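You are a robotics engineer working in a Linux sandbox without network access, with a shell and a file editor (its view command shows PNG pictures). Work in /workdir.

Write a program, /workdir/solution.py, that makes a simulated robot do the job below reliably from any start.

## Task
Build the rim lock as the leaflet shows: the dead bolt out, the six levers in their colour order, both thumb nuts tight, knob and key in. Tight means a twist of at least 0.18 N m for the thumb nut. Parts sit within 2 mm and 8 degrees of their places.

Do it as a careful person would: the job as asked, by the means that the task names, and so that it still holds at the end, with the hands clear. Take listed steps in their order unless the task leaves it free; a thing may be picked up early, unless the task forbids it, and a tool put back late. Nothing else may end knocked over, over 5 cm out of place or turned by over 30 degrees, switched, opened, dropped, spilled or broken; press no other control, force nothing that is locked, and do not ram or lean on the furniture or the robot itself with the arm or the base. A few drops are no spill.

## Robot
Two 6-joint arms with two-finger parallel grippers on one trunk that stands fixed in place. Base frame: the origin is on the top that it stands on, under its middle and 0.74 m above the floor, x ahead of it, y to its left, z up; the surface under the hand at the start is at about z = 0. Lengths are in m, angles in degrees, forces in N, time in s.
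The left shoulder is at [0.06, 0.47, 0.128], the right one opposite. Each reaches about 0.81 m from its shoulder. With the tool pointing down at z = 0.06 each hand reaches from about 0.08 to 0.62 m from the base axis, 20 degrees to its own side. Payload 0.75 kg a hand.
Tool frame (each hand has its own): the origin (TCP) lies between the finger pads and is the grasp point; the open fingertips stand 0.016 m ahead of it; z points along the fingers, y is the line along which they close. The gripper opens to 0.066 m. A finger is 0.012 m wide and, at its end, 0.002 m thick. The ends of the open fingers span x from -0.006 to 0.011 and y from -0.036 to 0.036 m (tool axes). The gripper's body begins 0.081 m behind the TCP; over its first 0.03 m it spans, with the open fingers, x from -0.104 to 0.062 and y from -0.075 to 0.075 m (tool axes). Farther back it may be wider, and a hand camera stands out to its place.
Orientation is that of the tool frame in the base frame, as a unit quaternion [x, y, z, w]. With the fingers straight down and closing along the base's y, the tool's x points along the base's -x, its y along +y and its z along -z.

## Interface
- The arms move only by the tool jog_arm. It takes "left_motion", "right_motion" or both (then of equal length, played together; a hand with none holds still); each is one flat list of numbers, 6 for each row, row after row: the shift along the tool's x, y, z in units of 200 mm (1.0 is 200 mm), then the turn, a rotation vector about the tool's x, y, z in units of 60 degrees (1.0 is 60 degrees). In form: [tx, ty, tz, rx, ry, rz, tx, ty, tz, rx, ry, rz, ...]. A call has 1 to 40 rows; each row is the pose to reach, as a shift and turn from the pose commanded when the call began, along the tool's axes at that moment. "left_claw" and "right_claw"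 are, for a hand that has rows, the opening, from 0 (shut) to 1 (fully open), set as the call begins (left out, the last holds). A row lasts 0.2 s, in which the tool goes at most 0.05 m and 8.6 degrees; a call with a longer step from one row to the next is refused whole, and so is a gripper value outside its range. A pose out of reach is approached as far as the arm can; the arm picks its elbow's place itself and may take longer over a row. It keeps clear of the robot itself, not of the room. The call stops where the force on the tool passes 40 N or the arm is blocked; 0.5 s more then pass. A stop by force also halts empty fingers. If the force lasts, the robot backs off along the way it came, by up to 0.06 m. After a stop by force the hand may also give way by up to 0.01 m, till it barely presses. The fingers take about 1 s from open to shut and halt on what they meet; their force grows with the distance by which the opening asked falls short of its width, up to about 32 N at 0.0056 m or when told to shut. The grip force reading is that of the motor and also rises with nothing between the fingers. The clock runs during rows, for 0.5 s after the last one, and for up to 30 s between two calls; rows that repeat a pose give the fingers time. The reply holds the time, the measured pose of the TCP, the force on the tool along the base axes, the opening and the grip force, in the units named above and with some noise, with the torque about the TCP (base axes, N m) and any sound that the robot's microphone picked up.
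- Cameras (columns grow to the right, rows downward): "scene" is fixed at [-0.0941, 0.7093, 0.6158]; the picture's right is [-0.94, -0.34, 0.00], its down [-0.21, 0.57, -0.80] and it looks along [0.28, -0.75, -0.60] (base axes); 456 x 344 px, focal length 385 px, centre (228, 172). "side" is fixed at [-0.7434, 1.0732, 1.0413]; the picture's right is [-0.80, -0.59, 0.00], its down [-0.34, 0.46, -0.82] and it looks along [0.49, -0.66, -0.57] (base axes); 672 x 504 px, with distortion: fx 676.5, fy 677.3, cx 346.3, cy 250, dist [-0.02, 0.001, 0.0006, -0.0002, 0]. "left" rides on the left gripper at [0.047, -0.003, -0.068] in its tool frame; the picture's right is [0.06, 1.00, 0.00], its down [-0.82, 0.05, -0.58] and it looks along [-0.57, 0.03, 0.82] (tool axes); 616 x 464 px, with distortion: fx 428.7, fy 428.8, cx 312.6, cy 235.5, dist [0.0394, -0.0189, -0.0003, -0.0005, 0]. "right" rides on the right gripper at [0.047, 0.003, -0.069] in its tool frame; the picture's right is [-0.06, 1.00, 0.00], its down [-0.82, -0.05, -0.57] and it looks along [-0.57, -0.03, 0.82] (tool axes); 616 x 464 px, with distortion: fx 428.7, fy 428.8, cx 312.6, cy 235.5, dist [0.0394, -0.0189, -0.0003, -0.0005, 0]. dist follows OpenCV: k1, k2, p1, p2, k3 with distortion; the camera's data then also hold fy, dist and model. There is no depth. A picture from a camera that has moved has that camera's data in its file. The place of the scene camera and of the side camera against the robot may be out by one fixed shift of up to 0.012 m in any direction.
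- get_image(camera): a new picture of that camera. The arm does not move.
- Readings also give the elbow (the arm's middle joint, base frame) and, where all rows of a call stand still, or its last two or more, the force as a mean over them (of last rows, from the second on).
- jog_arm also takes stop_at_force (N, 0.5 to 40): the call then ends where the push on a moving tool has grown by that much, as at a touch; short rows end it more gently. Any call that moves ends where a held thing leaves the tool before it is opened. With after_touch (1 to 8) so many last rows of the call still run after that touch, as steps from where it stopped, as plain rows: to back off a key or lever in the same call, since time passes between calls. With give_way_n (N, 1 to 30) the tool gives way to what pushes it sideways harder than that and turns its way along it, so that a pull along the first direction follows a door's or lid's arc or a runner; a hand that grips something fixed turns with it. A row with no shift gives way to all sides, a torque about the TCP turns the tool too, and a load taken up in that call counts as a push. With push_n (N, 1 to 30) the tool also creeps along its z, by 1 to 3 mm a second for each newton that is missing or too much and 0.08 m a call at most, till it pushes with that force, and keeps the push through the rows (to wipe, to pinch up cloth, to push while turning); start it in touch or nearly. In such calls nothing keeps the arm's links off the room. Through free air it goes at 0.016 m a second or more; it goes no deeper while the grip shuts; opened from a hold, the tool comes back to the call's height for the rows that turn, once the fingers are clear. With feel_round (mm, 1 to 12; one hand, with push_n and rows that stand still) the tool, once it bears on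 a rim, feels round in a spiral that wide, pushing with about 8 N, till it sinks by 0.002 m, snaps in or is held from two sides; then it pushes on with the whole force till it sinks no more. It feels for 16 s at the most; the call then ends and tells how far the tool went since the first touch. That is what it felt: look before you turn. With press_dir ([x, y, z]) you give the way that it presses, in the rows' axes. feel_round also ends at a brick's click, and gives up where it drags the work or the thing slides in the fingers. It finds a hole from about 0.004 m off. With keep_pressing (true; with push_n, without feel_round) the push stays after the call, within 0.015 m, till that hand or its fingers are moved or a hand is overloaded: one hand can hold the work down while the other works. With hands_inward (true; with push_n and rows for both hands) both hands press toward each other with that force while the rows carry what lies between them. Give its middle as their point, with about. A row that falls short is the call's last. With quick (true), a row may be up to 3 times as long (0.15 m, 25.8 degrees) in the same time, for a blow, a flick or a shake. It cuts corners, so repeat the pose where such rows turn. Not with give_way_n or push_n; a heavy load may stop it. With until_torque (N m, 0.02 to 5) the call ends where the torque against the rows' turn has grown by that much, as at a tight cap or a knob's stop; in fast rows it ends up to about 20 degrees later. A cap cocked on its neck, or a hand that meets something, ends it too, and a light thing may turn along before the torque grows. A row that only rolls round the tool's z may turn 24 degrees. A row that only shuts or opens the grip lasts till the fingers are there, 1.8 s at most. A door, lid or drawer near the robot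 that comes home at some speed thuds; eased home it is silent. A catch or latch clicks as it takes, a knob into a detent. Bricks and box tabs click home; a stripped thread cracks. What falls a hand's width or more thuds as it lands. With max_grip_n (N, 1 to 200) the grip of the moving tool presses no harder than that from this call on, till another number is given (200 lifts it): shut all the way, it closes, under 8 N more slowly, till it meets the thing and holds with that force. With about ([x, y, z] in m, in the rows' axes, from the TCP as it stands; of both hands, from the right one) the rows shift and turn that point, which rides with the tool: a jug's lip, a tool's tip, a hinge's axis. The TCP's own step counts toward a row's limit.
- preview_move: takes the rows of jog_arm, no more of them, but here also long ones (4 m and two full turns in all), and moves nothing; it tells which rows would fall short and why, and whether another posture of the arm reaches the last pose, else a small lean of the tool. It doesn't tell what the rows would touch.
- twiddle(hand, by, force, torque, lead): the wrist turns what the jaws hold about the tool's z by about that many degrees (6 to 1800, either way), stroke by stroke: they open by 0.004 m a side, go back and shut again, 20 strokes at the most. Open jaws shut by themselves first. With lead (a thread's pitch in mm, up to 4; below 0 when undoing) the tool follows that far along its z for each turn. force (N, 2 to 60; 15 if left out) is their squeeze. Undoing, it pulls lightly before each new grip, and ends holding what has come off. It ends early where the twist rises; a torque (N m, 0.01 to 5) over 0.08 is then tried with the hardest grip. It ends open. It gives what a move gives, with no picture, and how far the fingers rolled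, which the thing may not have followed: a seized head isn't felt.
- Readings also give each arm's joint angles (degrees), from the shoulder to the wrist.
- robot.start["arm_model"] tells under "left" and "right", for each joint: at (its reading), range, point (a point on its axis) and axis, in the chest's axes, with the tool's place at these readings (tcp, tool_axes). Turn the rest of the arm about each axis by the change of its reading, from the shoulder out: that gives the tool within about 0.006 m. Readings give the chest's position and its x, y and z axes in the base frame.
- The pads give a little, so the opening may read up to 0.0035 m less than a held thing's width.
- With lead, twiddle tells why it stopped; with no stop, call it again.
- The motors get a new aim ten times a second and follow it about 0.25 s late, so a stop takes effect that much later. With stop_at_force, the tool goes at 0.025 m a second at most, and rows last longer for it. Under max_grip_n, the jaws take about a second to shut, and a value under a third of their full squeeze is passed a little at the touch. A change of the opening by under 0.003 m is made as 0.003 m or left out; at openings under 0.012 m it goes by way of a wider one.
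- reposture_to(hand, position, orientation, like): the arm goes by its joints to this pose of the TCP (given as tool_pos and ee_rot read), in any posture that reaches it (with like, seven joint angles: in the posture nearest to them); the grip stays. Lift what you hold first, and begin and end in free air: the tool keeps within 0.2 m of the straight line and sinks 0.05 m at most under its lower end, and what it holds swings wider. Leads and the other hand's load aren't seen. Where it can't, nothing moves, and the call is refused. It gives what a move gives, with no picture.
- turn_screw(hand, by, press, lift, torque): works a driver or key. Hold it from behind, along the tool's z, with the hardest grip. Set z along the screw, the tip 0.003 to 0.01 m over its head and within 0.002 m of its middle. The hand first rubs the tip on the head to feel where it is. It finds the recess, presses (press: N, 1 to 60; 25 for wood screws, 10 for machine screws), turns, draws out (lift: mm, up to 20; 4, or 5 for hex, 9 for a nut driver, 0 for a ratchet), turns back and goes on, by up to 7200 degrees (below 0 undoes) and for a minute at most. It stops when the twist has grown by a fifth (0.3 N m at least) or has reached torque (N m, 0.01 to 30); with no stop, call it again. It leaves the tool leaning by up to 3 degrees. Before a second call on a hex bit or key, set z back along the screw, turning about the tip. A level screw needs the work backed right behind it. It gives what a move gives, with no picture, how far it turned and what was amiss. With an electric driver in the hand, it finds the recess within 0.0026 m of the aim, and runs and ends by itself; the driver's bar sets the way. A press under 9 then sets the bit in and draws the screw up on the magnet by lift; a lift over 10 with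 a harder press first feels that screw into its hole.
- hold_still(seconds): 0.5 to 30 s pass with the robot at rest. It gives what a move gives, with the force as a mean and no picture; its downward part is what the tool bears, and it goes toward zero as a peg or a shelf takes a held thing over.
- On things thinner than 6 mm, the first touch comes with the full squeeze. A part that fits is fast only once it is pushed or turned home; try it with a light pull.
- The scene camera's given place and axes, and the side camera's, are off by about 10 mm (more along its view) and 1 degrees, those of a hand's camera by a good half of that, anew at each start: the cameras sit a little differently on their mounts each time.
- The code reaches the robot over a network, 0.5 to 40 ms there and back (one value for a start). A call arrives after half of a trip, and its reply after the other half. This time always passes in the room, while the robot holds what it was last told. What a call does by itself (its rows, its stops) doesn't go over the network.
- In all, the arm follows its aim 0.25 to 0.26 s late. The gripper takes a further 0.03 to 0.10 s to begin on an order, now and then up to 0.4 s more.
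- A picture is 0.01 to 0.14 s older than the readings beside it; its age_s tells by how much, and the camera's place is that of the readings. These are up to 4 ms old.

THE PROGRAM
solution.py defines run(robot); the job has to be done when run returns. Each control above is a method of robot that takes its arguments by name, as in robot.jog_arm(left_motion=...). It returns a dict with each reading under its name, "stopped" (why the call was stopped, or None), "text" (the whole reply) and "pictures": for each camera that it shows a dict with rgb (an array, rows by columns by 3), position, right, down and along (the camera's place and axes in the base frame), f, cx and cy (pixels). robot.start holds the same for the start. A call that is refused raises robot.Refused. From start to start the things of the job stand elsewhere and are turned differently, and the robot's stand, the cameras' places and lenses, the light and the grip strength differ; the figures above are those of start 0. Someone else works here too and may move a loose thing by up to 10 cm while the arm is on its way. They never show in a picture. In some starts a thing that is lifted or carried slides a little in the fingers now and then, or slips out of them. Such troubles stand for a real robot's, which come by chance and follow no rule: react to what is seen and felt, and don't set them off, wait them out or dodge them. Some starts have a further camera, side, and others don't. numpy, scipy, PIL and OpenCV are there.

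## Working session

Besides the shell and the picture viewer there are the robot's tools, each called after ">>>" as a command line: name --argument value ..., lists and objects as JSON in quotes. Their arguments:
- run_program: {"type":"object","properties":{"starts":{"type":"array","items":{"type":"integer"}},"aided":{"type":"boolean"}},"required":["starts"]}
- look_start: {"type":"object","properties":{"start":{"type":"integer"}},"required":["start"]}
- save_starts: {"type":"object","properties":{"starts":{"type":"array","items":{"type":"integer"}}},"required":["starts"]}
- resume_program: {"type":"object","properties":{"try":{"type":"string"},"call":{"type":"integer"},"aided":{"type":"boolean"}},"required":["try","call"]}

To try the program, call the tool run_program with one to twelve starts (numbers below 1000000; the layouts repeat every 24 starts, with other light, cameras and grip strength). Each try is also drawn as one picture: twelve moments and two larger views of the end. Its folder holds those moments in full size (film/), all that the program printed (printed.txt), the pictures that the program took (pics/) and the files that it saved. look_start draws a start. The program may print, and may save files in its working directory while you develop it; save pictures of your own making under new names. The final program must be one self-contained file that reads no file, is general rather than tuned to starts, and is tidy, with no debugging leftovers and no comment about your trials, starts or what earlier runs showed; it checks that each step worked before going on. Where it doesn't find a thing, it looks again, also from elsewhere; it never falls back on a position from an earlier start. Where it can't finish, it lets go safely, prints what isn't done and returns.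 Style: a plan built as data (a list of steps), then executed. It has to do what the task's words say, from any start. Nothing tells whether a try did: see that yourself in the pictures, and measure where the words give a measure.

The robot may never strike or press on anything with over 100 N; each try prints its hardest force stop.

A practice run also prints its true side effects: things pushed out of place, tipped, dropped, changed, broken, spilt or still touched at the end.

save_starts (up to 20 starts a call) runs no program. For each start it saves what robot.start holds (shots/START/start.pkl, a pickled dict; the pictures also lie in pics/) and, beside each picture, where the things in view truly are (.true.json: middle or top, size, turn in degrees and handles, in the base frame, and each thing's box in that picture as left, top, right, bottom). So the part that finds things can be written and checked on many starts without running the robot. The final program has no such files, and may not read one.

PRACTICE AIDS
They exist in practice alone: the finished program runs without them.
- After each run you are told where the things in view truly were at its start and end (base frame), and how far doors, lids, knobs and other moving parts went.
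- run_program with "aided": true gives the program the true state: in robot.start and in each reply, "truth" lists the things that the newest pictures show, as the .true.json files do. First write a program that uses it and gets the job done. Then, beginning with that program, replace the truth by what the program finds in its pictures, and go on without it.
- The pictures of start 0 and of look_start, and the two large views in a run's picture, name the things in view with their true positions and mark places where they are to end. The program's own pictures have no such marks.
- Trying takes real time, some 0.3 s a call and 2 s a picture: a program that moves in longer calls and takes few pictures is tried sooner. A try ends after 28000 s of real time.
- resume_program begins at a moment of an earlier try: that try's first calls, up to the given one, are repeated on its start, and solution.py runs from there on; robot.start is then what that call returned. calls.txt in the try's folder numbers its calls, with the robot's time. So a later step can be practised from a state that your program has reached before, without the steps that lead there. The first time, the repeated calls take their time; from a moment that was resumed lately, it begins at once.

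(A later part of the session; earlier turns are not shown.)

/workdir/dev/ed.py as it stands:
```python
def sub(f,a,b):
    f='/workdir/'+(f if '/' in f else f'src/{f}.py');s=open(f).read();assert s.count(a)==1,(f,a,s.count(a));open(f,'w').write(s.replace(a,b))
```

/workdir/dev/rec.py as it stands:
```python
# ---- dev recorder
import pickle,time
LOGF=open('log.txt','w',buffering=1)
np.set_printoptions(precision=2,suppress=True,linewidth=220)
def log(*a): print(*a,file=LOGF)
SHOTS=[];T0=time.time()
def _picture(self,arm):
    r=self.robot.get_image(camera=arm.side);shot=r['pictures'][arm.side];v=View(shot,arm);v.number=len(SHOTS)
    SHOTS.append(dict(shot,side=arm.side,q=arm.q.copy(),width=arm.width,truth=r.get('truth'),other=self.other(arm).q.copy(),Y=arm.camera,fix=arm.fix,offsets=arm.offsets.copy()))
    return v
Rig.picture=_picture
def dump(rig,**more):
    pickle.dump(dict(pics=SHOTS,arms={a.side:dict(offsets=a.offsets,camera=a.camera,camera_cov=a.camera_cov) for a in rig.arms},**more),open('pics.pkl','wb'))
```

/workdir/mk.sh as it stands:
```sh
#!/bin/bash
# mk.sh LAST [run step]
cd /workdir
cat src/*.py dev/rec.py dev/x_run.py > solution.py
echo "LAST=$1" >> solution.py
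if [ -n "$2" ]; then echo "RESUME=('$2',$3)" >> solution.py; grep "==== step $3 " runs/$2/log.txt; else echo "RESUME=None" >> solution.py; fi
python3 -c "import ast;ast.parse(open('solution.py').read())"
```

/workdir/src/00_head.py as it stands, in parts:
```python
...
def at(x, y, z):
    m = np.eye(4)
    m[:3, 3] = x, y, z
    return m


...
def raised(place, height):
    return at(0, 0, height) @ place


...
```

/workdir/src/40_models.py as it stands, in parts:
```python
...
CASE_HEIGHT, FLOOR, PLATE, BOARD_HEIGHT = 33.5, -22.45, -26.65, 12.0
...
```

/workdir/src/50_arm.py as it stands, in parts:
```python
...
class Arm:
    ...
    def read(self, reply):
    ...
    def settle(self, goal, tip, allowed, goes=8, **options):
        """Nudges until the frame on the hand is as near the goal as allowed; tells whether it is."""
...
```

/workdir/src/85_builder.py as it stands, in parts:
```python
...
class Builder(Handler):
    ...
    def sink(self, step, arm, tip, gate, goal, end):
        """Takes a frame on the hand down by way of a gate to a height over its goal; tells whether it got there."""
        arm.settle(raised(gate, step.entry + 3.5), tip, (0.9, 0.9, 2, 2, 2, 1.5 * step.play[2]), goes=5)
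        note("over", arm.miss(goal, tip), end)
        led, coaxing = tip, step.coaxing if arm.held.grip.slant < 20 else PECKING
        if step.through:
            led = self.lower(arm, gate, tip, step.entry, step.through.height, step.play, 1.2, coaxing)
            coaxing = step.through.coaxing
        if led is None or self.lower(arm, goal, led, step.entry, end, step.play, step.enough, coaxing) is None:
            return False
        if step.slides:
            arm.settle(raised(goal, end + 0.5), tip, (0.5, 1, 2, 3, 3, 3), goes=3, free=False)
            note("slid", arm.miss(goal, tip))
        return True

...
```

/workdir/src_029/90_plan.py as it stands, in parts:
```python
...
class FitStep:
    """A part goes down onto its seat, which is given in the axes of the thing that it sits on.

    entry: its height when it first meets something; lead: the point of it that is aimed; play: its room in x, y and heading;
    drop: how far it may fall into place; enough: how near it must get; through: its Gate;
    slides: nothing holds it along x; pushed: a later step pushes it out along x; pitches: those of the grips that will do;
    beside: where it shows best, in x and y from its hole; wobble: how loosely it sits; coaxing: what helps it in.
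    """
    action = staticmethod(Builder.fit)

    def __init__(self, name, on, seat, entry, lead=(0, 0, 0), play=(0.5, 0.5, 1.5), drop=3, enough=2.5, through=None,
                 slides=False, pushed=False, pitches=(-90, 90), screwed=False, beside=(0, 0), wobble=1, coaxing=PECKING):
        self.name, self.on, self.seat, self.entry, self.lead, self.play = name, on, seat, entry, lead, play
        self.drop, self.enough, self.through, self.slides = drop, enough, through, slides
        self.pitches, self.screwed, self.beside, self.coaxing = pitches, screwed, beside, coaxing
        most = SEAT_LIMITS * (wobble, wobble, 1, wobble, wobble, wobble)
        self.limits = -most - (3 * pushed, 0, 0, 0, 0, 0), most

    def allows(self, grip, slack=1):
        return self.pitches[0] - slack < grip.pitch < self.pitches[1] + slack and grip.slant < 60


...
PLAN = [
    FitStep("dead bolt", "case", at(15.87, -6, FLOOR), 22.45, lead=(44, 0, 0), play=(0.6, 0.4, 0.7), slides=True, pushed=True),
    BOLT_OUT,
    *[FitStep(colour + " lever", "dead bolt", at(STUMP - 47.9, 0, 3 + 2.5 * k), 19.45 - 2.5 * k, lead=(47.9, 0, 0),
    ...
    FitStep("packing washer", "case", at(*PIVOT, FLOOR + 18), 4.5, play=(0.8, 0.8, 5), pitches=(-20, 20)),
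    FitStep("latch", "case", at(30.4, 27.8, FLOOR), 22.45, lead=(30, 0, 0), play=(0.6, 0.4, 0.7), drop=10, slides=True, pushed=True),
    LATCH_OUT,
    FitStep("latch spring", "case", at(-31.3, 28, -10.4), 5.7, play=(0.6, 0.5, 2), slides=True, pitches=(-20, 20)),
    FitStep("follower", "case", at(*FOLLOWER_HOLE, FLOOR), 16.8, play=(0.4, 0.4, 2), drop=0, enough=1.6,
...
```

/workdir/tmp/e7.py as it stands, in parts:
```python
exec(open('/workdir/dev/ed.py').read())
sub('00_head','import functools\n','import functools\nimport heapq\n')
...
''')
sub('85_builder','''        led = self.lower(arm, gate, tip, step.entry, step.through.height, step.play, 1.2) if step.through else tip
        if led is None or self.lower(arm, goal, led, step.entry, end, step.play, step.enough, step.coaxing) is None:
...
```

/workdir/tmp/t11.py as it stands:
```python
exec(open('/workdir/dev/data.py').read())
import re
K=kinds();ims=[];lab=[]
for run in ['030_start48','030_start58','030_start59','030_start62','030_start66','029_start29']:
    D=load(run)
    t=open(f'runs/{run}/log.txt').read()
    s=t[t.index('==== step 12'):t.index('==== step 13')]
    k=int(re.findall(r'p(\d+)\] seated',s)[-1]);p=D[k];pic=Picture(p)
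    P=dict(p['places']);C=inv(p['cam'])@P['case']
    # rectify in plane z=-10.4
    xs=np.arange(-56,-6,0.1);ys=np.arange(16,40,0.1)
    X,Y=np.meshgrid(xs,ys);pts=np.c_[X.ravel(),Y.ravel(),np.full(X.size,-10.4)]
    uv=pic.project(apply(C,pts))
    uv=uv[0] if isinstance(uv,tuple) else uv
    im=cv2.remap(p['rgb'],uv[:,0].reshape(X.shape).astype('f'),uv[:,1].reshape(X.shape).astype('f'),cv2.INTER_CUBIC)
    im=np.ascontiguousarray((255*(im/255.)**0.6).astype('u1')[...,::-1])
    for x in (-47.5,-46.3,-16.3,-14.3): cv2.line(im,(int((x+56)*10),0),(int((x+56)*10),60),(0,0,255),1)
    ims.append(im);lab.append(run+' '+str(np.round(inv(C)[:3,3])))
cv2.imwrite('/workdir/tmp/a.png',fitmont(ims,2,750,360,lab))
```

View /workdir/tmp/a.png

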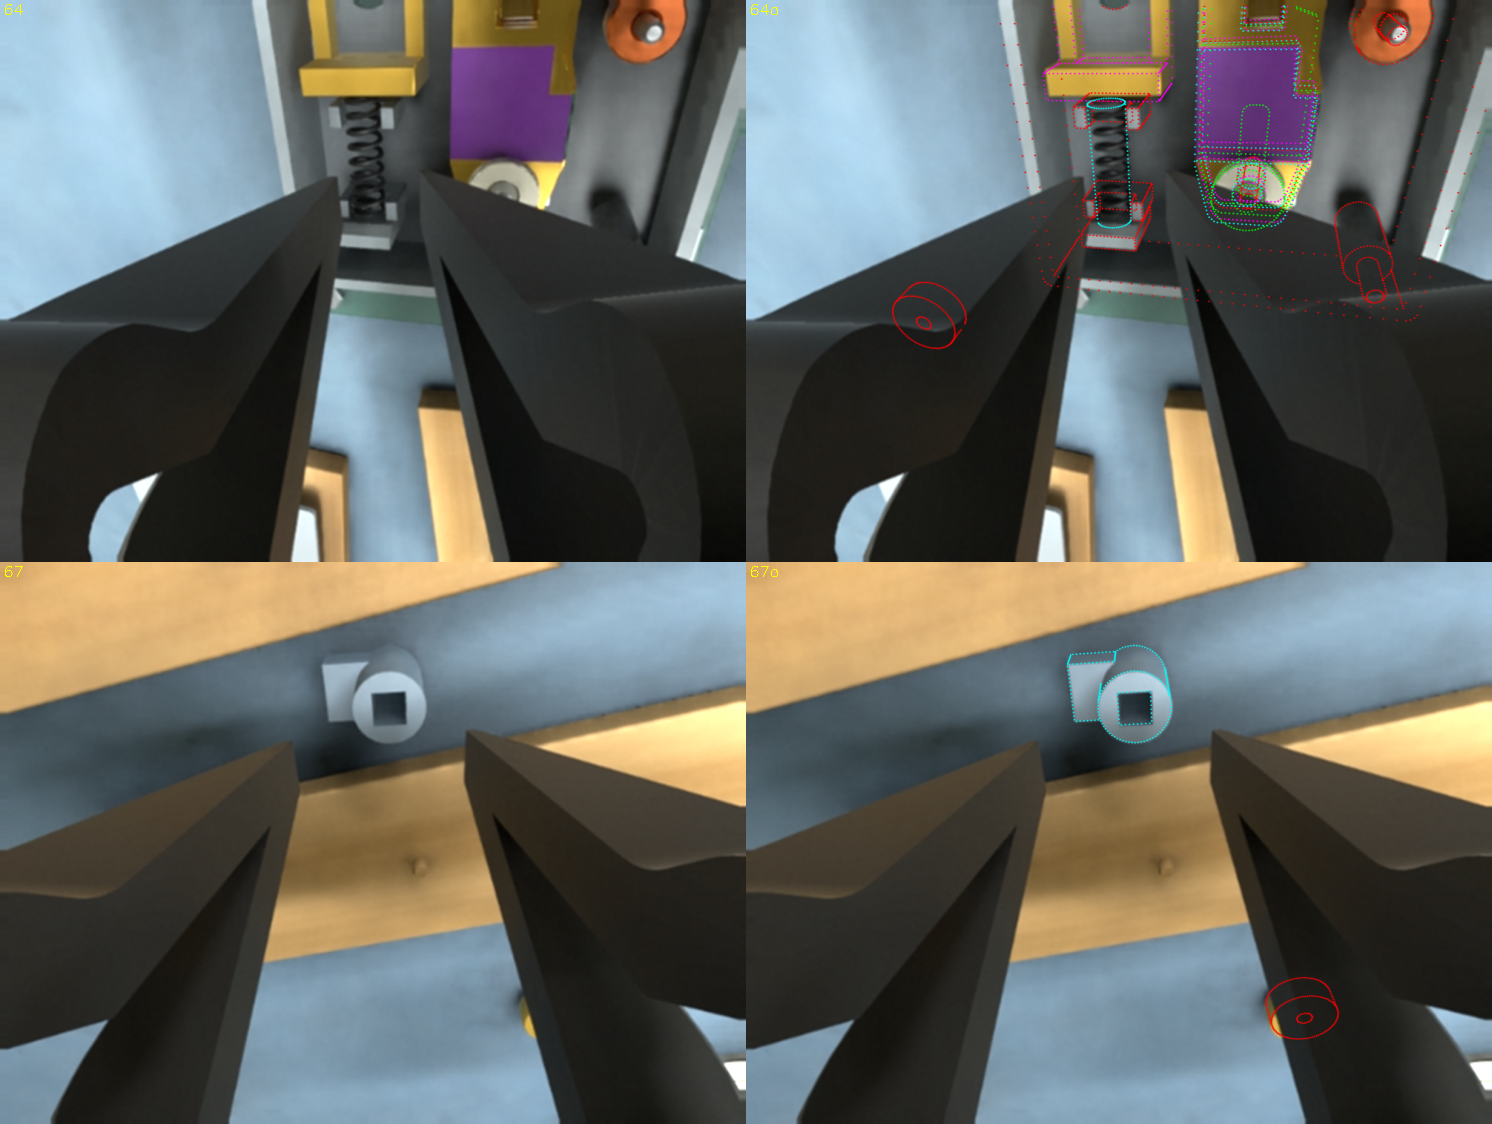

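```bash
cd /workdir && sed -i "s/'029_start29'/'029_start31'/; s/    s=t\[t.index/    if '==== step 13' not in t or '==== step 12' not in t: continue\n    s=t[t.index/" tmp/t11.py && python3 tmp/t11.py && echo ok
```

```text
ok
```

View /workdir/tmp/a.png

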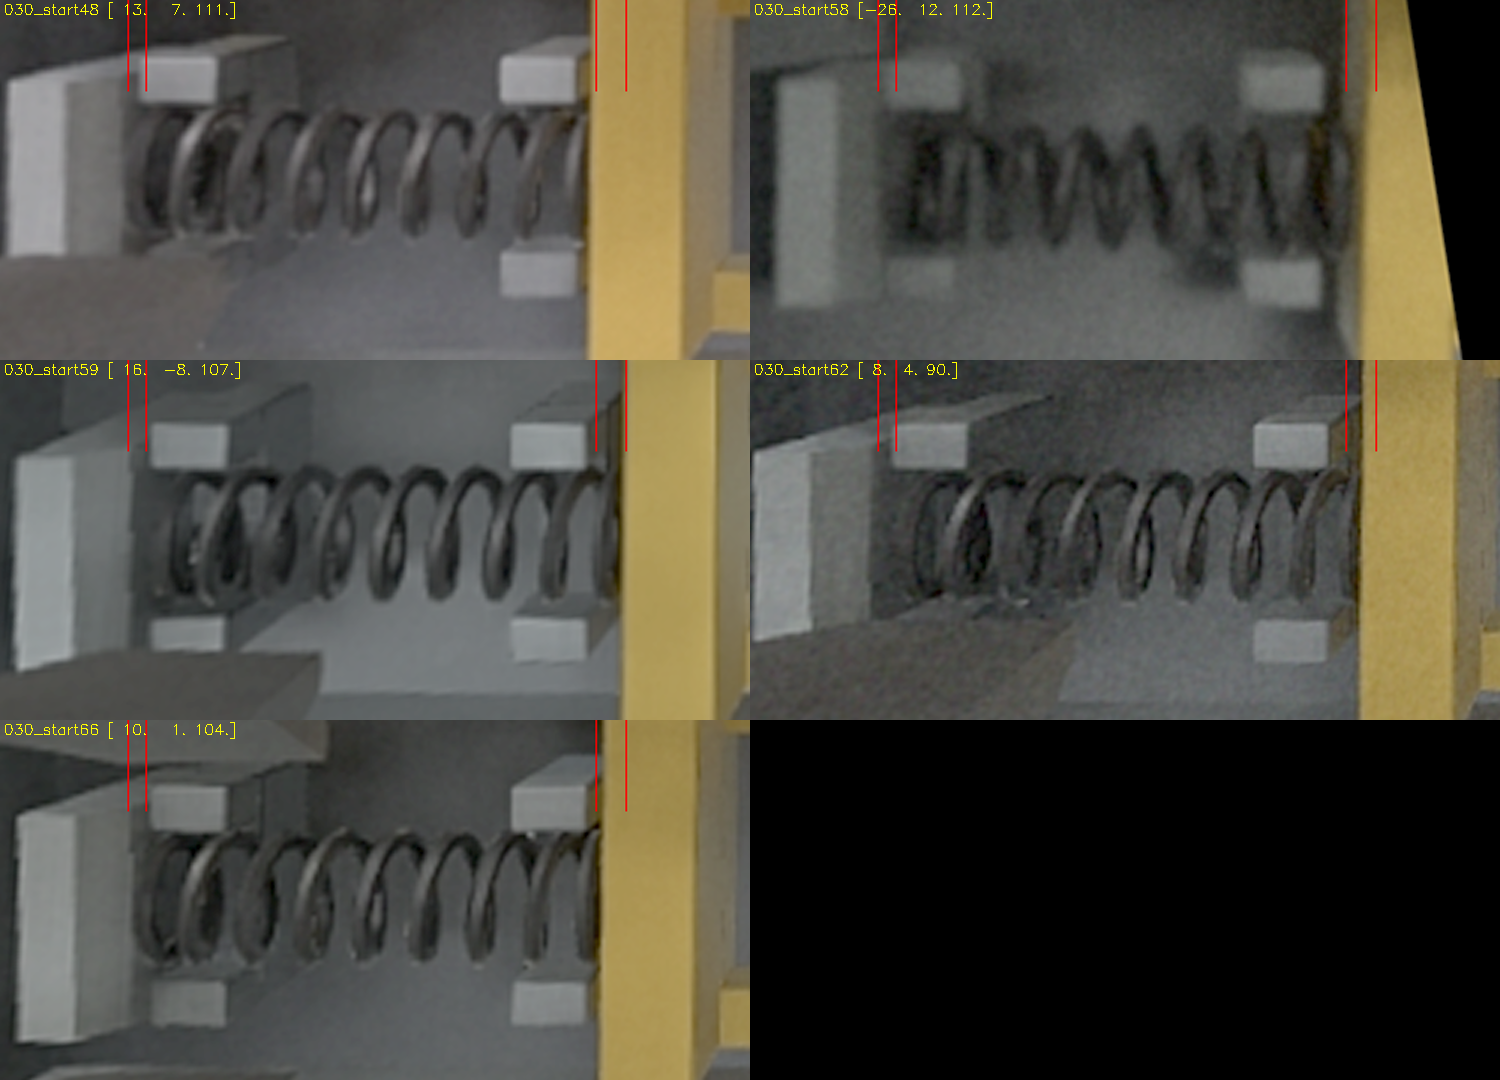

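```bash
cd /workdir && python3 - <<'E'
exec(open('dev/ed.py').read())
sub('85_builder','''        if step.slides:
            arm.settle(raised(goal, end + 0.5), tip, (0.5, 1, 2, 3, 3, 3), goes=3, free=False)''','''        if step.slide is not None:
            arm.settle(goal @ at(step.slide, 0, end + 0.5), tip, (0.5, 1, 2, 3, 3, 3), goes=3, free=False)''')
sub('90_plan','''    drop: how far it may fall into place; enough: how near it must get; through: its Gate;
    slides: nothing holds it along x; pushed: a later step pushes it out along x; pitches: those of the grips that will do;
''','''    drop: how far it may fall into place; enough: how near it must get; through: its Gate; pitches: those of the grips that will do;
    slide: if nothing holds it along x, where it is led from its seat once down; pushed: a later step pushes it out along x;
''')
sub('90_plan','slides=False, pushed=False','slide=None, pushed=False')
sub('90_plan','self.through, self.slides = drop, enough, through, slides','self.through, self.slide = drop, enough, through, slide')
sub('90_plan','play=(0.6, 0.4, 0.7), slides=True, pushed=True),\n    BOLT','play=(0.6, 0.4, 0.7), slide=0, pushed=True),\n    BOLT')
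sub('90_plan','at(30.4, 27.8, FLOOR), 22.45, lead=(30, 0, 0), play=(0.6, 0.4, 0.7), drop=10, slides=True','at(30.1, 27.8, FLOOR), 22.45, lead=(30, 0, 0), play=(0.6, 0.4, 0.7), drop=10, slide=0')
sub('90_plan','slides=True, pitches=(-20, 20)','slide=-1.5, pitches=(-20, 20)')
E
grep -n "slides" src/*.py; ./mk.sh 99; cat dev/x_run.py | head -70
```

```text
import os,traceback
TN={'latch':'latch bolt'};SKIP=();CALLS=[0];PLAIN=set();TEXTS=open("texts.txt","w",buffering=1)
class Counted:
    def __init__(s,r): s._r=r;s.start=r.start;s.Refused=r.Refused;s.last=r.start
    def __getattr__(s,n):
        f=getattr(s._r,n)
        def g(**k):
            CALLS[0]+=1;r=f(**k);s.last=r
            t=' | '.join(l for l in r.get('text','').split('\n') if l.strip() and not l.startswith(('left_','right_','chest','time_s','left joints allow','right joints allow')))
            TEXTS.write(f'{CALLS[0]} {n} {r.get("text")}\n')
            if n!='get_image' and (t not in PLAIN or r.get('stopped')): log('   call',CALLS[0],n,r.get('stopped'),t[:400]);PLAIN.add(t)
            return r
        return g
def note(*w): log(f'[{CALLS[0]} p{len(SHOTS)-1}]',*[round(float(x),2) if isinstance(x,(float,np.floating)) else x for x in w])
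def state(rig,bench):
    idx={t:i for i,t in enumerate(rig.things)}
    return dict(calls=CALLS[0],cruise=rig.cruise,things=[(t.place,getattr(t,'cov',None),getattr(t,'sure',None),t.seat) for t in rig.things],
      arms=[{k:(idx.get(v) if k=='held' else v.copy() if isinstance(v,np.ndarray) else v) for k,v in a.__dict__.items() if k!='rig'} for a in rig.arms],
      grey=[bench.grey.get(a) for a in rig.arms],sightings=[(rig.arms.index(a),q,idx[t],h,i) for a,q,t,h,i in bench.sightings])
def restore(rig,bench,S):
    bench.case.shape=case_shape();CALLS[0]=S['calls'];rig.cruise=S['cruise']
    for t,(p,c,home,f) in zip(rig.things,S['things']):
        t.place=p
        if home is not None: t.cov,t.sure=c,home
        if isinstance(f,np.ndarray): t.seat=f
        elif f: t.seat=inv(S['things'][1][0])@p
    for h,b in zip(bench.holders,bench.boards): h.place=b.place
    for a,d,g in zip(rig.arms,S['arms'],S['grey']):
        a.__dict__.update(d);a.held=None if d['held'] is None else rig.things[d['held']];bench.grey[a]=g
    bench.sightings=[(rig.arms[a],q,rig.things[t],h,i) for a,q,t,h,i in S['sightings']]
def _picture(self,arm):
    r=self.robot.get_image(camera=arm.side);shot=r['pictures'][arm.side];v=View(shot,arm);v.number=len(SHOTS)
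    SHOTS.append(dict(shot,rgb=None,side=arm.side,q=arm.q.copy(),width=arm.width,truth=r.get('truth'),Y=arm.camera,cam=v.camera,call=CALLS[0],held=arm.held and (arm.held.name,arm.in_hand),places=[(t.name,t.place) for t in self.things]))
    return v
Rig.picture=_picture
def quick_nuts():
    def screw(self,arm,nut):
        arm.roll(min(arm.aim[5]+40,165),12);self.let_go(arm,34,arm.hand@arm.in_hand)
    Builder.screw=screw;old=Builder.seated
    def seated(self,step,part,views=()):
        if step.screwed and views: part.seat=raised(step.seat,5);return True
        return old(self,step,part,views)
    Builder.seated=seated
INJECT={};NOW=[None];RNG=np.random.default_rng();GAVE=[];_travel=Rig.travel
def _slippy(self,arm,goal,opening=None):
    if NOW[0] is None or not arm.held: return _travel(self,arm,goal,opening)
    NOW[0]=None;self.park(self.other(arm));arm.fix=np.eye(4);path=self.way(arm,goal)
    i=int(np.argmax(np.abs(np.diff(path,axis=0)).max(1)));f=min(1,RNG.uniform(0,1.15));tilt=RNG.uniform(-12,12,2)
    H=arm.chain(path[i]+f*(path[i+1]-path[i]))[-1];q=arm.joints_for(raised(H,8)@rx(tilt[0])@ry(tilt[1]))
    arm.follow(path[:i+1]+[q if arm.room_at(q)>5 else arm.joints_for(H)]);note('INJECT',f,tilt,arm.hand[:3,3])
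    arm.work_fingers(arm.width+6);arm.work_fingers(0);raise Snag('INJECT')
Rig.travel=_slippy
def run(robot):
    robot=Counted(robot);rig=Rig(robot);bench=Bench(rig,PART_NAMES);b=Builder(rig,bench);first=0
    try:
        if RESUME:
            first=RESUME[1];restore(rig,bench,pickle.load(open(f'/workdir/runs/{RESUME[0]}/state{first}.pkl','rb')))
        else:
            bench.survey()
            for t in rig.things[1:]: log(t.name,None if t.place is None else to_step(t.place))
        for k,step in list(enumerate(PLAN))[first:LAST]:
            if k in SKIP: continue
            pickle.dump(state(rig,bench),open(f'state{k}.pkl','wb'))
            log(f'==== step {k} {step.name} call {CALLS[0]} cpu {time.process_time():.0f} real {time.time()-T0:.0f}')
            NOW[0]=k if RNG.random()<INJECT.get(k,0) else None
            try: b.carry_out(step)
            except Exception:
                log(traceback.format_exc());note('SNAG','GAVE UP');b.snagged=True;GAVE.append(k)
                if len(GAVE)>1: break
            for t in robot.last.get('truth') or []:
```

```bash
cd /workdir && cat src/00_head.py src/50_arm.py src/52_view.py src/55_calib.py
```

```text
"""Builds the rim lock as its leaflet shows.  Lengths are in mm and angles in degrees."""
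import collections
import contextlib
import functools
import heapq
import itertools

import cv2
import numpy as np
from scipy.optimize import least_squares
from scipy.spatial import ConvexHull
from scipy.spatial.transform import Rotation


# ---------------------------------------------------------------- poses

def turn(axis, angle):
    c, s = np.cos(np.radians(angle)), np.sin(np.radians(angle))
    i, j = (axis + 1) % 3, (axis + 2) % 3
    m = np.eye(4)
    m[i, i], m[i, j], m[j, i], m[j, j] = c, -s, s, c
    return m


def rx(angle):
    return turn(0, angle)


def ry(angle):
    return turn(1, angle)


def rz(angle):
    return turn(2, angle)


def at(x, y, z):
    m = np.eye(4)
    m[:3, 3] = x, y, z
    return m


def pose(rotation, position):
    m = at(*position)
    m[:3, :3] = rotation[:3, :3]
    return m


def inv(m):
    return pose(m[:3, :3].T, -m[:3, :3].T @ m[:3, 3])


def apply(m, points):
    return np.asarray(points, float) @ m[:3, :3].T + m[:3, 3]


def from_step(step):
    """Pose from a shift and a rotation vector."""
    return pose(cv2.Rodrigues(np.radians(np.asarray(step[3:], float)))[0], step[:3])


def to_step(m):
    return np.r_[m[:3, 3], Rotation.from_matrix(m[:3, :3]).as_rotvec(degrees=True)]


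def apart(one, other):
    """The distance and the angle between two poses."""
    return np.linalg.norm(to_step(inv(one) @ other).reshape(2, 3), axis=1)


def line(start, end, spacing=15):
    """Poses on the straight way from one pose to another, without the first."""
    step, count = to_step(inv(start) @ end), int(np.ceil(max(*apart(start, end) / (spacing, 10), 1e-6)))
    return [start @ from_step(step * (k + 1) / count) for k in range(count)]


def raised(place, height):
    return at(0, 0, height) @ place


def carry(m):
    """Matrix that takes a small step in a thing's axes to the axes in which it has the pose m."""
    a = np.zeros((6, 6))
    a[:3, :3] = a[3:, 3:] = m[:3, :3]
    a[:3, 3:] = np.radians(np.cross(m[:3, 3], m[:3, :3].T).T)
    return a


def spread(*sigmas):
    return np.diag(np.square(np.array(sigmas, float)))


def unit(v):
    return v / np.maximum(np.linalg.norm(v, axis=-1, keepdims=True), 1e-12)


def heading(m):
    return np.degrees(np.arctan2(m[1, 0], m[0, 0]))


def lean(m):
    return np.degrees(np.arccos(np.clip(m[2, 2], -1, 1)))


def wrap(angle, period=360):
    return (angle + period / 2) % period - period / 2


# ---------------------------------------------------------------- arms

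class Snag(Exception):
    """Something went wrong that another go may mend."""


class Lost(Exception):
    """Something went wrong that no further go will mend."""


FULL_OPENING = 66.0
CAUTION = 3  # room to spare between the hand and the robot's body, until the robot asks for more
RETREATS = [at(0, 0, 0)] * 2 + [at(*apply(rz(way), (far, 0, far / 2))) for far in (4, 10) for way in range(0, 360, 60)]
JOINT_SCATTER = 0.15  # of the place where a joint comes to rest
STICKY = np.array([1, 1, 1, 0, 0, 1], bool)  # joints whose friction holds them while others move
JOINT_SETS = [np.flatnonzero((a, b, c, 1, 1, d)) for a, b, c, d in itertools.product((0, 1), repeat=4)]


class Arm:
    """Drives one arm in a closed loop on its readings.  Its poses are true ones, as far as they are calibrated."""

    def __init__(self, rig, side):
        self.rig, self.side = rig, side
        self.offsets = np.zeros(15)  # shift of the shoulder, zeros of the joints, step from the tool to the hand
        self.fix = np.eye(4)  # what the last picture adds to that
        # A joint stands while its aim leads it by less than a dead band: the band's middle and half width.
        self.band = np.array([(0, 0.27), (-1.0, 0.72), (-0.45, 0.42), (0, 0.1), (0, 0.15), (0, 0.4)])
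        self.band_cov = np.array([spread(*s) for s in ((.1, .1), (.5, .2), (.3, .12), (.05, .03), (.1, .05), (.1, .1))])
        self.q = self.aim = self.width = self.force = self.twist = None
        self.camera = self.camera_cov = None  # the camera in the hand, as its pictures of the fingers have it
        self.held = self.in_hand = self.hold_width = None
        self.gripping = False
        self.caution = CAUTION

    def read(self, reply):
        q = np.array(reply[self.side + "_joint angles"])[[0, 1, 3, 4, 5, 6]] * JOINT_SIGN[self.side]
        tool = pose(Rotation.from_quat(reply[self.side + "_ee_rot"]).as_matrix(),
                    np.array(reply[self.side + "_tool_pos"]) * 1000)
        frames, weights = links(self.side, q), np.repeat([1 / 0.1, 1 / 0.06], 3)
        rates = joint_rates(frames, frames[-1]) * weights[:, None]
        miss = to_step(inv(frames[-1]) @ tool) * weights
        self.q = q + np.linalg.solve(rates.T @ rates + np.eye(6) / 0.03 ** 2, rates.T @ miss)
        self.width = reply[self.side + "_grip_width"] * 1000
        self.force = np.array(reply[self.side + "_contact_force"])
        self.twist = -tool[:3, 2] @ reply[self.side + "_wrist_torque"]

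    def chain(self, q):
        """The true frames of the links and of the hand, for a reading."""
        frames = [at(*self.offsets[:3]) @ f for f in links(self.side, q + self.offsets[3:9])]
        return frames[:6] + [frames[6] @ from_step(self.offsets[9:])]

    @property
    def hand(self):
        return self.fix @ self.chain(self.q)[-1]

    @property
    def lost_hold(self):
        return self.width < self.hold_width - min(3, self.hold_width / 2)

    def bulk(self, opening=None):
        """The hand, at least as wide as this opening, with what it holds."""
        shape = Shape().add(hand_bulk(round(max(self.width, opening or 0))))
        return shape.add(self.held.shape, self.in_hand, edges=False) if self.held else shape

    def joints_for(self, hand):
        tool = at(*-self.offsets[:3]) @ inv(self.fix) @ hand @ inv(from_step(self.offsets[9:]))
        q = joint_angles(self.side, tool)
        return None if q is None else q - self.offsets[3:9]

    def room_at(self, q):
        """Roughly how many degrees or millimetres a posture is from the limits of the joints and of the robot's body."""
        return -np.inf if q is None else min(joint_room(q), base_room(self.side, q) - self.caution)

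    def take_aim(self):
        """Makes the robot's own aim a known one, with the arm staying where it is or as near to that as it may."""
        self.doubt_sag(0.15)
        for shift in RETREATS:
            tool = shift @ tool_pose(self.side, self.q + self.band[:, 0])
            self.aim = joint_angles(self.side, tool)
            with contextlib.suppress(Snag):
                if not self.rig.call("reposture_to", hand=self.side, position=(tool[:3, 3] / 1000).tolist(),
                                     orientation=Rotation.from_matrix(tool[:3, :3]).as_quat().tolist())["stopped"]:
                    return
        raise Snag("the arm takes no aim where it is")

    def play(self, aims, opening=None, **options):
        """Sends aims for the joints, one row each."""
        back = inv(tool_pose(self.side, self.aim))
        rows = [to_step(back @ tool_pose(self.side, aim)) / np.repeat([200, 60], 3) for aim in aims]
        options[self.side + "_motion"] = np.ravel(rows).tolist()
        if opening is not None:
            options[self.side + "_claw"] = float(np.clip(opening / FULL_OPENING, 0, 1))
            self.gripping = opening == 0
        reply = self.rig.call("jog_arm", **options)
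        self.aim = aims[-1]
        if reply["stopped"]:
            self.take_aim()
            if "until_torque" in options and "torque" in reply["stopped"]:
                return False
            raise Snag("the arm was stopped: " + str(reply["stopped"]))
        if "out of reach" in reply["text"]:
            self.caution += 4 * ("body" in reply["text"])
            self.take_aim()
            raise Snag("the arm could not follow its way")
        return True

    def roll(self, angle, stride, **options):
        """Turns the last joint to an angle in rows of a given stride; tells whether no torque ended that."""
        aims = np.linspace(self.aim, np.r_[self.aim[:5], angle], int(abs(angle - self.aim[5]) / stride) + 2)[1:]
        aims = np.vstack([aims, aims[-1:]])
        return all(self.play(aims[k:k + 40], **options) for k in range(0, len(aims), 40))

    def check_arrival(self):
        if np.abs(self.aim - self.band[:, 0] - self.q).max() > 4:
            self.take_aim()
            raise Snag("the arm fell short of its aim")

    def doubt_sag(self, amount):
        self.band_cov[:, 0, 0] += (amount * np.array([0.3, 1, 0.7, 0.2, 0.5, 0.2])) ** 2

    def ways(self, change):
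        return np.where(STICKY, np.sign(change), np.clip(change / 0.5, -1, 1))

    def aim_for(self, q, change):
        return q + self.band[:, 0] + self.ways(change) * self.band[:, 1]

    def learn_band(self, change, moved):
        """Takes in how far the aim leads each joint that went freely, or that should have gone and did not."""
        self.doubt_sag(0.03 + 0.01 * np.abs(moved[1:3]).sum())
        for j, way in enumerate(self.ways(change)):
            h = np.array([1, way])
            surprise = self.aim[j] - self.q[j] - h @ self.band[j]
            if not STICKY[j] or moved[j] * way > 0.08 or surprise * way > 0:
                gain = self.band_cov[j] @ h / (h @ self.band_cov[j] @ h + JOINT_SCATTER ** 2)
                self.band[j] += gain * np.clip(surprise, -0.8, 0.8)
                self.band_cov[j] -= np.outer(gain, h @ self.band_cov[j])

    def follow(self, path, pace=1.0, free=True, taut=False, **options):
        """Moves through joint postures; if taut, the joints first take up their slack, so that they start together."""
        aims, before, last = [self.aim], self.q, self.q
        for q in path:
            change = np.where(np.abs(q - last) > 0.05, q - last, 0)
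            if taut and q is path[0]:
                aims.append(self.aim_for(last, change))
            begin, end, last = aims[-1], self.aim_for(q, change), q
            coarse = [tool_pose(self.side, a) for a in np.linspace(begin, end, 7)]
            rows = 6 * np.max([apart(a, b) for a, b in zip(coarse, coarse[1:])], axis=0) / (45, 8) / pace
            aims += list(np.linspace(begin, end, int(np.ceil(rows.max() + 1e-6)) + 1)[1:])
        if len(aims) == 2 and np.abs(aims[1] - aims[0]).max() < 0.4:
            # the motors ignore so small a change, so slacken the shoulder's aim on the way
            aims.insert(1, aims[1] + [0, -0.4 if change[1] >= 0 else 0.4, 0, 0, 0, 0])
        aims += [aims[-1]] * (1 if len(aims) < 5 else 2)
        for k in range(1, len(aims), 20):
            self.play(aims[k:k + 20], **options)
        if free:
            self.learn_band(change, self.q - before)

    def glide(self, goal, pace=0.25, **options):
        """Moves the hand along a straight line."""
        path = [self.joints_for(hand) for hand in line(self.hand, goal)]
        if min(map(joint_room, path)) < 0:
            raise Snag("a straight move leads out of reach")
        self.follow(path, pace, taut=True, **options)

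    def lift(self, height, **options):
        """Raises the hand; close to the arm's base it backs off along its fingers instead."""
        goals = raised(self.hand, height), self.hand @ at(0, 0, -1.3 * height)
        self.glide(max(goals, key=lambda goal: min(8, self.room_at(self.joints_for(goal)))), **options)

    def work_fingers(self, opening, relax=True):
        """Opens or shuts the fingers; if relaxed first, no joint is then on the point of moving."""
        rest = self.q + self.band[:, 0] if relax else self.aim
        self.play([rest] * 3)
        self.play([rest] * 5, opening)

    def stir(self, tip, reach):
        """Wriggles a frame on the hand with the wrist, by up to reach in x, y and heading, while the arm bears on."""
        frames = self.chain(self.q)
        rates = joint_rates(frames, frames[-1] @ tip)[[0, 1, 5], 3:]
        turns = np.linspace(0, 1, 17)[1:]
        moves = np.sin(np.pi * turns) ** 0.7 * np.array([np.cos(17 * turns), np.sin(17 * turns), np.sin(11 * turns)])
        wrist = np.linalg.lstsq(rates, moves * np.array(reach)[:, None], rcond=0.02)[0].T
        self.play([self.aim + np.r_[0, 0, 0, offset] for offset in wrist] + [self.aim])

    def feel(self, reach):
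        """Has the robot feel round for a hole under what the hand holds, and press that down into it."""
        self.rig.call("jog_arm", push_n=5, feel_round=reach, press_dir=(-tool_pose(self.side, self.aim)[2, :3]).tolist(),
                      **{self.side + "_motion": [0.0] * 18})
        self.take_aim()

    def miss(self, goal, tip):
        """The step that is left for a frame on the hand, in the goal's axes."""
        return -to_step(inv(goal) @ self.hand @ tip)

    def posture_near(self, goal, tip, allowed):
        """A posture that takes a frame on the hand to a goal close by, with few joints: each adds its scatter."""
        frames = self.chain(self.q)
        rates = joint_rates(frames, frames[-1] @ tip) / np.array(allowed)[:, None]
        miss, options = self.miss(goal, tip) / allowed, []
        for chosen in JOINT_SETS:
            a, q = rates[:, chosen], self.q.copy()
            step = np.linalg.solve(a.T @ a + 0.05 * np.eye(len(chosen)), a.T @ miss)
            q[chosen] += step
            options.append((np.sum((a @ step - miss) ** 2) + np.sum((a * JOINT_SCATTER) ** 2), q))
        return min(options, key=lambda option: option[0])[1]

    def nudge(self, goal, tip, allowed, press=0, **options):
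        """Goes to a goal close by, and so far below it by the shoulder alone, which keeps a blocked hand from creeping."""
        q, frames = self.posture_near(goal, tip, allowed), self.chain(self.q)
        q[1] -= press / joint_rates(frames, at(*(frames[-1] @ tip)[:3, 3]))[2, 1]
        self.follow([q], pace=0.15, **options)

    def settle(self, goal, tip, allowed, goes=8, **options):
        """Nudges until the frame on the hand is as near the goal as allowed; tells whether it is."""
        for _ in range(goes):
            if np.all(np.abs(self.miss(goal, tip)) <= allowed):
                return True
            self.nudge(goal, tip, allowed, **options)
        return bool(np.all(np.abs(self.miss(goal, tip)) <= allowed))


# ---------------------------------------------------------------- views

class View(Picture):
    """A picture from a hand's camera, with the posture in which it was taken."""

    def __init__(self, shot, arm):
        super().__init__(shot)
        self.arm, self.q, self.fix, self.width = arm, arm.q, arm.fix, round(arm.width, 1)

    @property
    def camera(self):
        return self.fix @ self.arm.chain(self.q)[-1] @ self.arm.camera

    def blockers(self, things, margin=-0.1):
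        """The fingers and the things, as far as they are in this picture."""
        found, back = [(fingers_bulk(self.width), inv(self.arm.camera), 1.5)], inv(self.camera)
        for thing in things:
            pixels = self.project(apply(back @ thing.place, thing.shape.hull))
            if np.all(pixels.max(axis=0) > 0) and np.all(pixels.min(axis=0) < self.size):
                found.append((thing.shape, back @ thing.place, margin))
        return found

    def ground(self, pixels, height=0.0):
        """Where the rays through the pixels meet a level plane."""
        camera = self.camera
        rays = self.rays(pixels) @ camera[:3, :3].T
        return camera[:3, 3] + rays * ((height - camera[2, 3]) / np.minimum(rays[..., 2:], -0.05))

    def locate(self, shape, guess, cov, blockers):
        """The best fit of a shape near a guessed place in the room; its place is given in the camera."""
        prior = inv(self.camera) @ guess
        doubt = np.sqrt(cov.diagonal()[:3].max()) * self.focal[0] / max(np.linalg.norm(prior[:3, 3]), 60)
        starts = [prior]
        if doubt > 2:
            starts += [place for _, place in self.slide(shape, prior, 2 * int(min(1.5 * doubt, 30)), blockers, 3)]
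        fits = [self.fit(shape, start, cov, blockers, 6 if doubt < 12 else 12, prior) for start in starts]

        def merit(fit):
            away = to_step(inv(prior) @ fit.place)
            return fit.score - 0.002 * away @ np.linalg.solve(cov, away)
        return max(fits, key=merit)

    def observe(self, shape, guess, cov, blockers):
        """The place of a shape and its covariance once this picture is taken in, and the fit behind them."""
        fit = self.locate(shape, guess, cov, blockers)
        eye = inv(fit.place)[:3, 3] - shape.hull.mean(axis=0)
        # a slight error in a shape's size makes a large one in its distance
        ray = np.r_[eye, 0, 0, 0] * shape.vague / np.linalg.norm(np.ptp(shape.hull, axis=0))
        damping = np.linalg.inv(np.eye(6) + fit.info @ np.outer(ray, ray))
        pull = fit.pull + fit.info @ to_step(inv(guess) @ self.camera @ fit.place)
        cov = np.linalg.inv(np.linalg.inv(cov) + damping @ fit.info)
        return guess @ from_step(cov @ damping @ pull), cov, fit

    def shows(self, shape, place, blockers):
        """How much of the near side of a shape at this place is in sight."""
        place = inv(self.camera) @ place
        if np.linalg.norm(place[:3, 3]) > SIGHT:
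            return 0.0
        index, along = shape.seen_from(inv(place)[:3, 3], most=120)
        return self.clear(apply(place, shape.points(index, along)), blockers).sum() / max(len(index), 1)

    def tint(self, points):
        """Redness, blueness and brightness, as logarithms, of what shows within the outline of points in the room."""
        outline = cv2.convexHull(self.project(apply(inv(self.camera), points)).clip(-1e4, 1e4).astype(np.int32))
        mask = cv2.fillConvexPoly(np.zeros(self.rgb.shape[:2], np.uint8), outline, 1) > 0
        r, g, b = np.log(self.rgb[mask] + 6).T if mask.any() else np.zeros((3, 1))
        return np.median([r - g, b - g, g], axis=1)

    def spots(self, things, supports):
        """Where unexplained edges run in several directions, on the table or the supports, as (strength, pixel)."""
        pixels = np.stack(np.meshgrid(*(np.arange(1.5, n, 4) for n in self.size)), axis=-1)
        seen = apply(inv(self.camera), self.ground(pixels, 3.0)).reshape(-1, 3)
        free = self.clear(seen, self.blockers([t for t in things if t not in supports], 2.5))
        free = (free & (np.linalg.norm(seen, axis=1) < SIGHT)).reshape(pixels.shape[:2]).astype(np.uint8)
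        free = cv2.resize(cv2.erode(free, None), self.size, interpolation=cv2.INTER_NEAREST)
        for thing in supports:
            place = inv(self.camera) @ thing.place
            edges = thing.shape.edges[np.unique(self.visible(thing.shape, place, self.blockers(supports))[0])]
            for ends in apply(place, edges[:, :2]):
                if ends[:, 2].min() > 20:
                    cv2.line(free, *self.project(ends).astype(int).tolist(), 0, 6)
        xx, xy, yy = (np.sum(self.slopes[i] * self.slopes[j], axis=2) for i, j in ((0, 0), (0, 1), (1, 1)))
        tensor = np.dstack([xx, xy, yy]) * (free / (xx + yy + (6 * self.faint) ** 2))[..., None]
        found = []
        for sigma in (7, 18):
            xx, xy, yy = cv2.split(cv2.GaussianBlur(tensor, (0, 0), sigma))
            lesser = sigma * (xx + yy - np.hypot(xx - yy, 2 * xy))
            peaks = np.argwhere((lesser > 0.7) & (lesser >= cv2.dilate(lesser, np.ones((3 * sigma,) * 2))))
            found += [(lesser[y, x], np.array([x, y], float)) for y, x in peaks]
        found.sort(key=lambda spot: -spot[0])
        return [spot for k, spot in enumerate(found) if all(np.linalg.norm(spot[1] - other) > 18 for _, other in found[:k])]

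    def share(self, shape, fit):
        """How much of the shape's near side this picture shows."""
        return fit.count / max(len(shape.seen_from(inv(fit.place)[:3, 3])[0]), 1)

    def hunt(self, shape, places, reach, cell, cov, things, tries=4):
        """The best fit of a shape that lies like one of the places, anywhere within reach of them."""
        centre = np.mean([apply(place, shape.hull).mean(axis=0) for place in places], axis=0)
        size = np.linalg.norm(np.ptp(shape.hull, axis=0)) / 2
        chart, blockers = Chart([self], centre, reach + 1.2 * size, cell, things), self.blockers(things)
        matches = chart.sweep(shape, places, reach, keep=1)[:tries]
        pixels = 3 * cell * self.focal[0] / np.linalg.norm(centre - chart.eye)
        fits = [self.fit(shape, inv(self.camera) @ place, cov, blockers, max(6, 2 * pixels)) for _, place in matches]
        return max(fits, key=lambda fit: fit.score * min(1, self.share(shape, fit) / 0.6))


# ---------------------------------------------------------------- calibration

ARM_SPREAD = np.array([0.3, 0.3, 1.0, 1.0, 1.0, 1.0, 3.0, 3.0, 3.0, 0.7, 0.4, 0.6, 0.3, 0.3, 0.3])
ARM_SLACK = spread(0.3, 0.3, 0.3, 0.08, 0.08, 0.08)  # what the arm's model leaves unexplained, in the hand's axes


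def with_slack(info, thing_in_hand):
    """What a fit says about the arm's model, given that the model is not exact."""
    a = carry(inv(thing_in_hand))
    return info @ np.linalg.inv(np.eye(6) + a @ ARM_SLACK @ a.T @ info)


def calibrate(arms, fixtures, sightings):
    """Fits the arms' offsets and the places of the fixtures, which stand level, to all sightings of them."""
    column = {arm: 15 * k for k, arm in enumerate(arms)}
    column.update({thing: 15 * len(arms) + 3 * k for k, thing in enumerate(fixtures)})
    stiff = np.r_[np.tile(ARM_SPREAD ** -2, len(arms)), np.full(3 * len(fixtures), 1e-5)]
    for _ in range(8):
        normal = np.diag(stiff)
        pull = -stiff * np.r_[np.ravel([arm.offsets for arm in arms]), np.zeros(3 * len(fixtures))]
        for arm, q, thing, in_hand, info in sightings:
            frames, back = arm.chain(q), inv(thing.place)
            miss = to_step(back @ frames[-1] @ in_hand)
            rates = np.zeros((6, len(stiff)))
            rates[:, column[arm]:column[arm] + 15] = np.c_[carry(back)[:, :3], joint_rates(frames, thing.place),
                                                           carry(back @ frames[-1])]
            rates[[0, 1, 5], column[thing] + np.arange(3)] = -1
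            weighed = rates.T @ info / np.sqrt(1 + miss @ info @ miss / 15)
            normal, pull = normal + weighed @ rates, pull - weighed @ miss
        step = np.linalg.solve(normal, pull)
        for arm in arms:
            arm.offsets = arm.offsets + step[column[arm]:column[arm] + 15]
        for thing in fixtures:
            x, y, angle = step[column[thing]:column[thing] + 3]
            thing.place = thing.place @ at(x, y, 0) @ rz(angle)
        if np.abs(step).max() < 0.03:
            break
```

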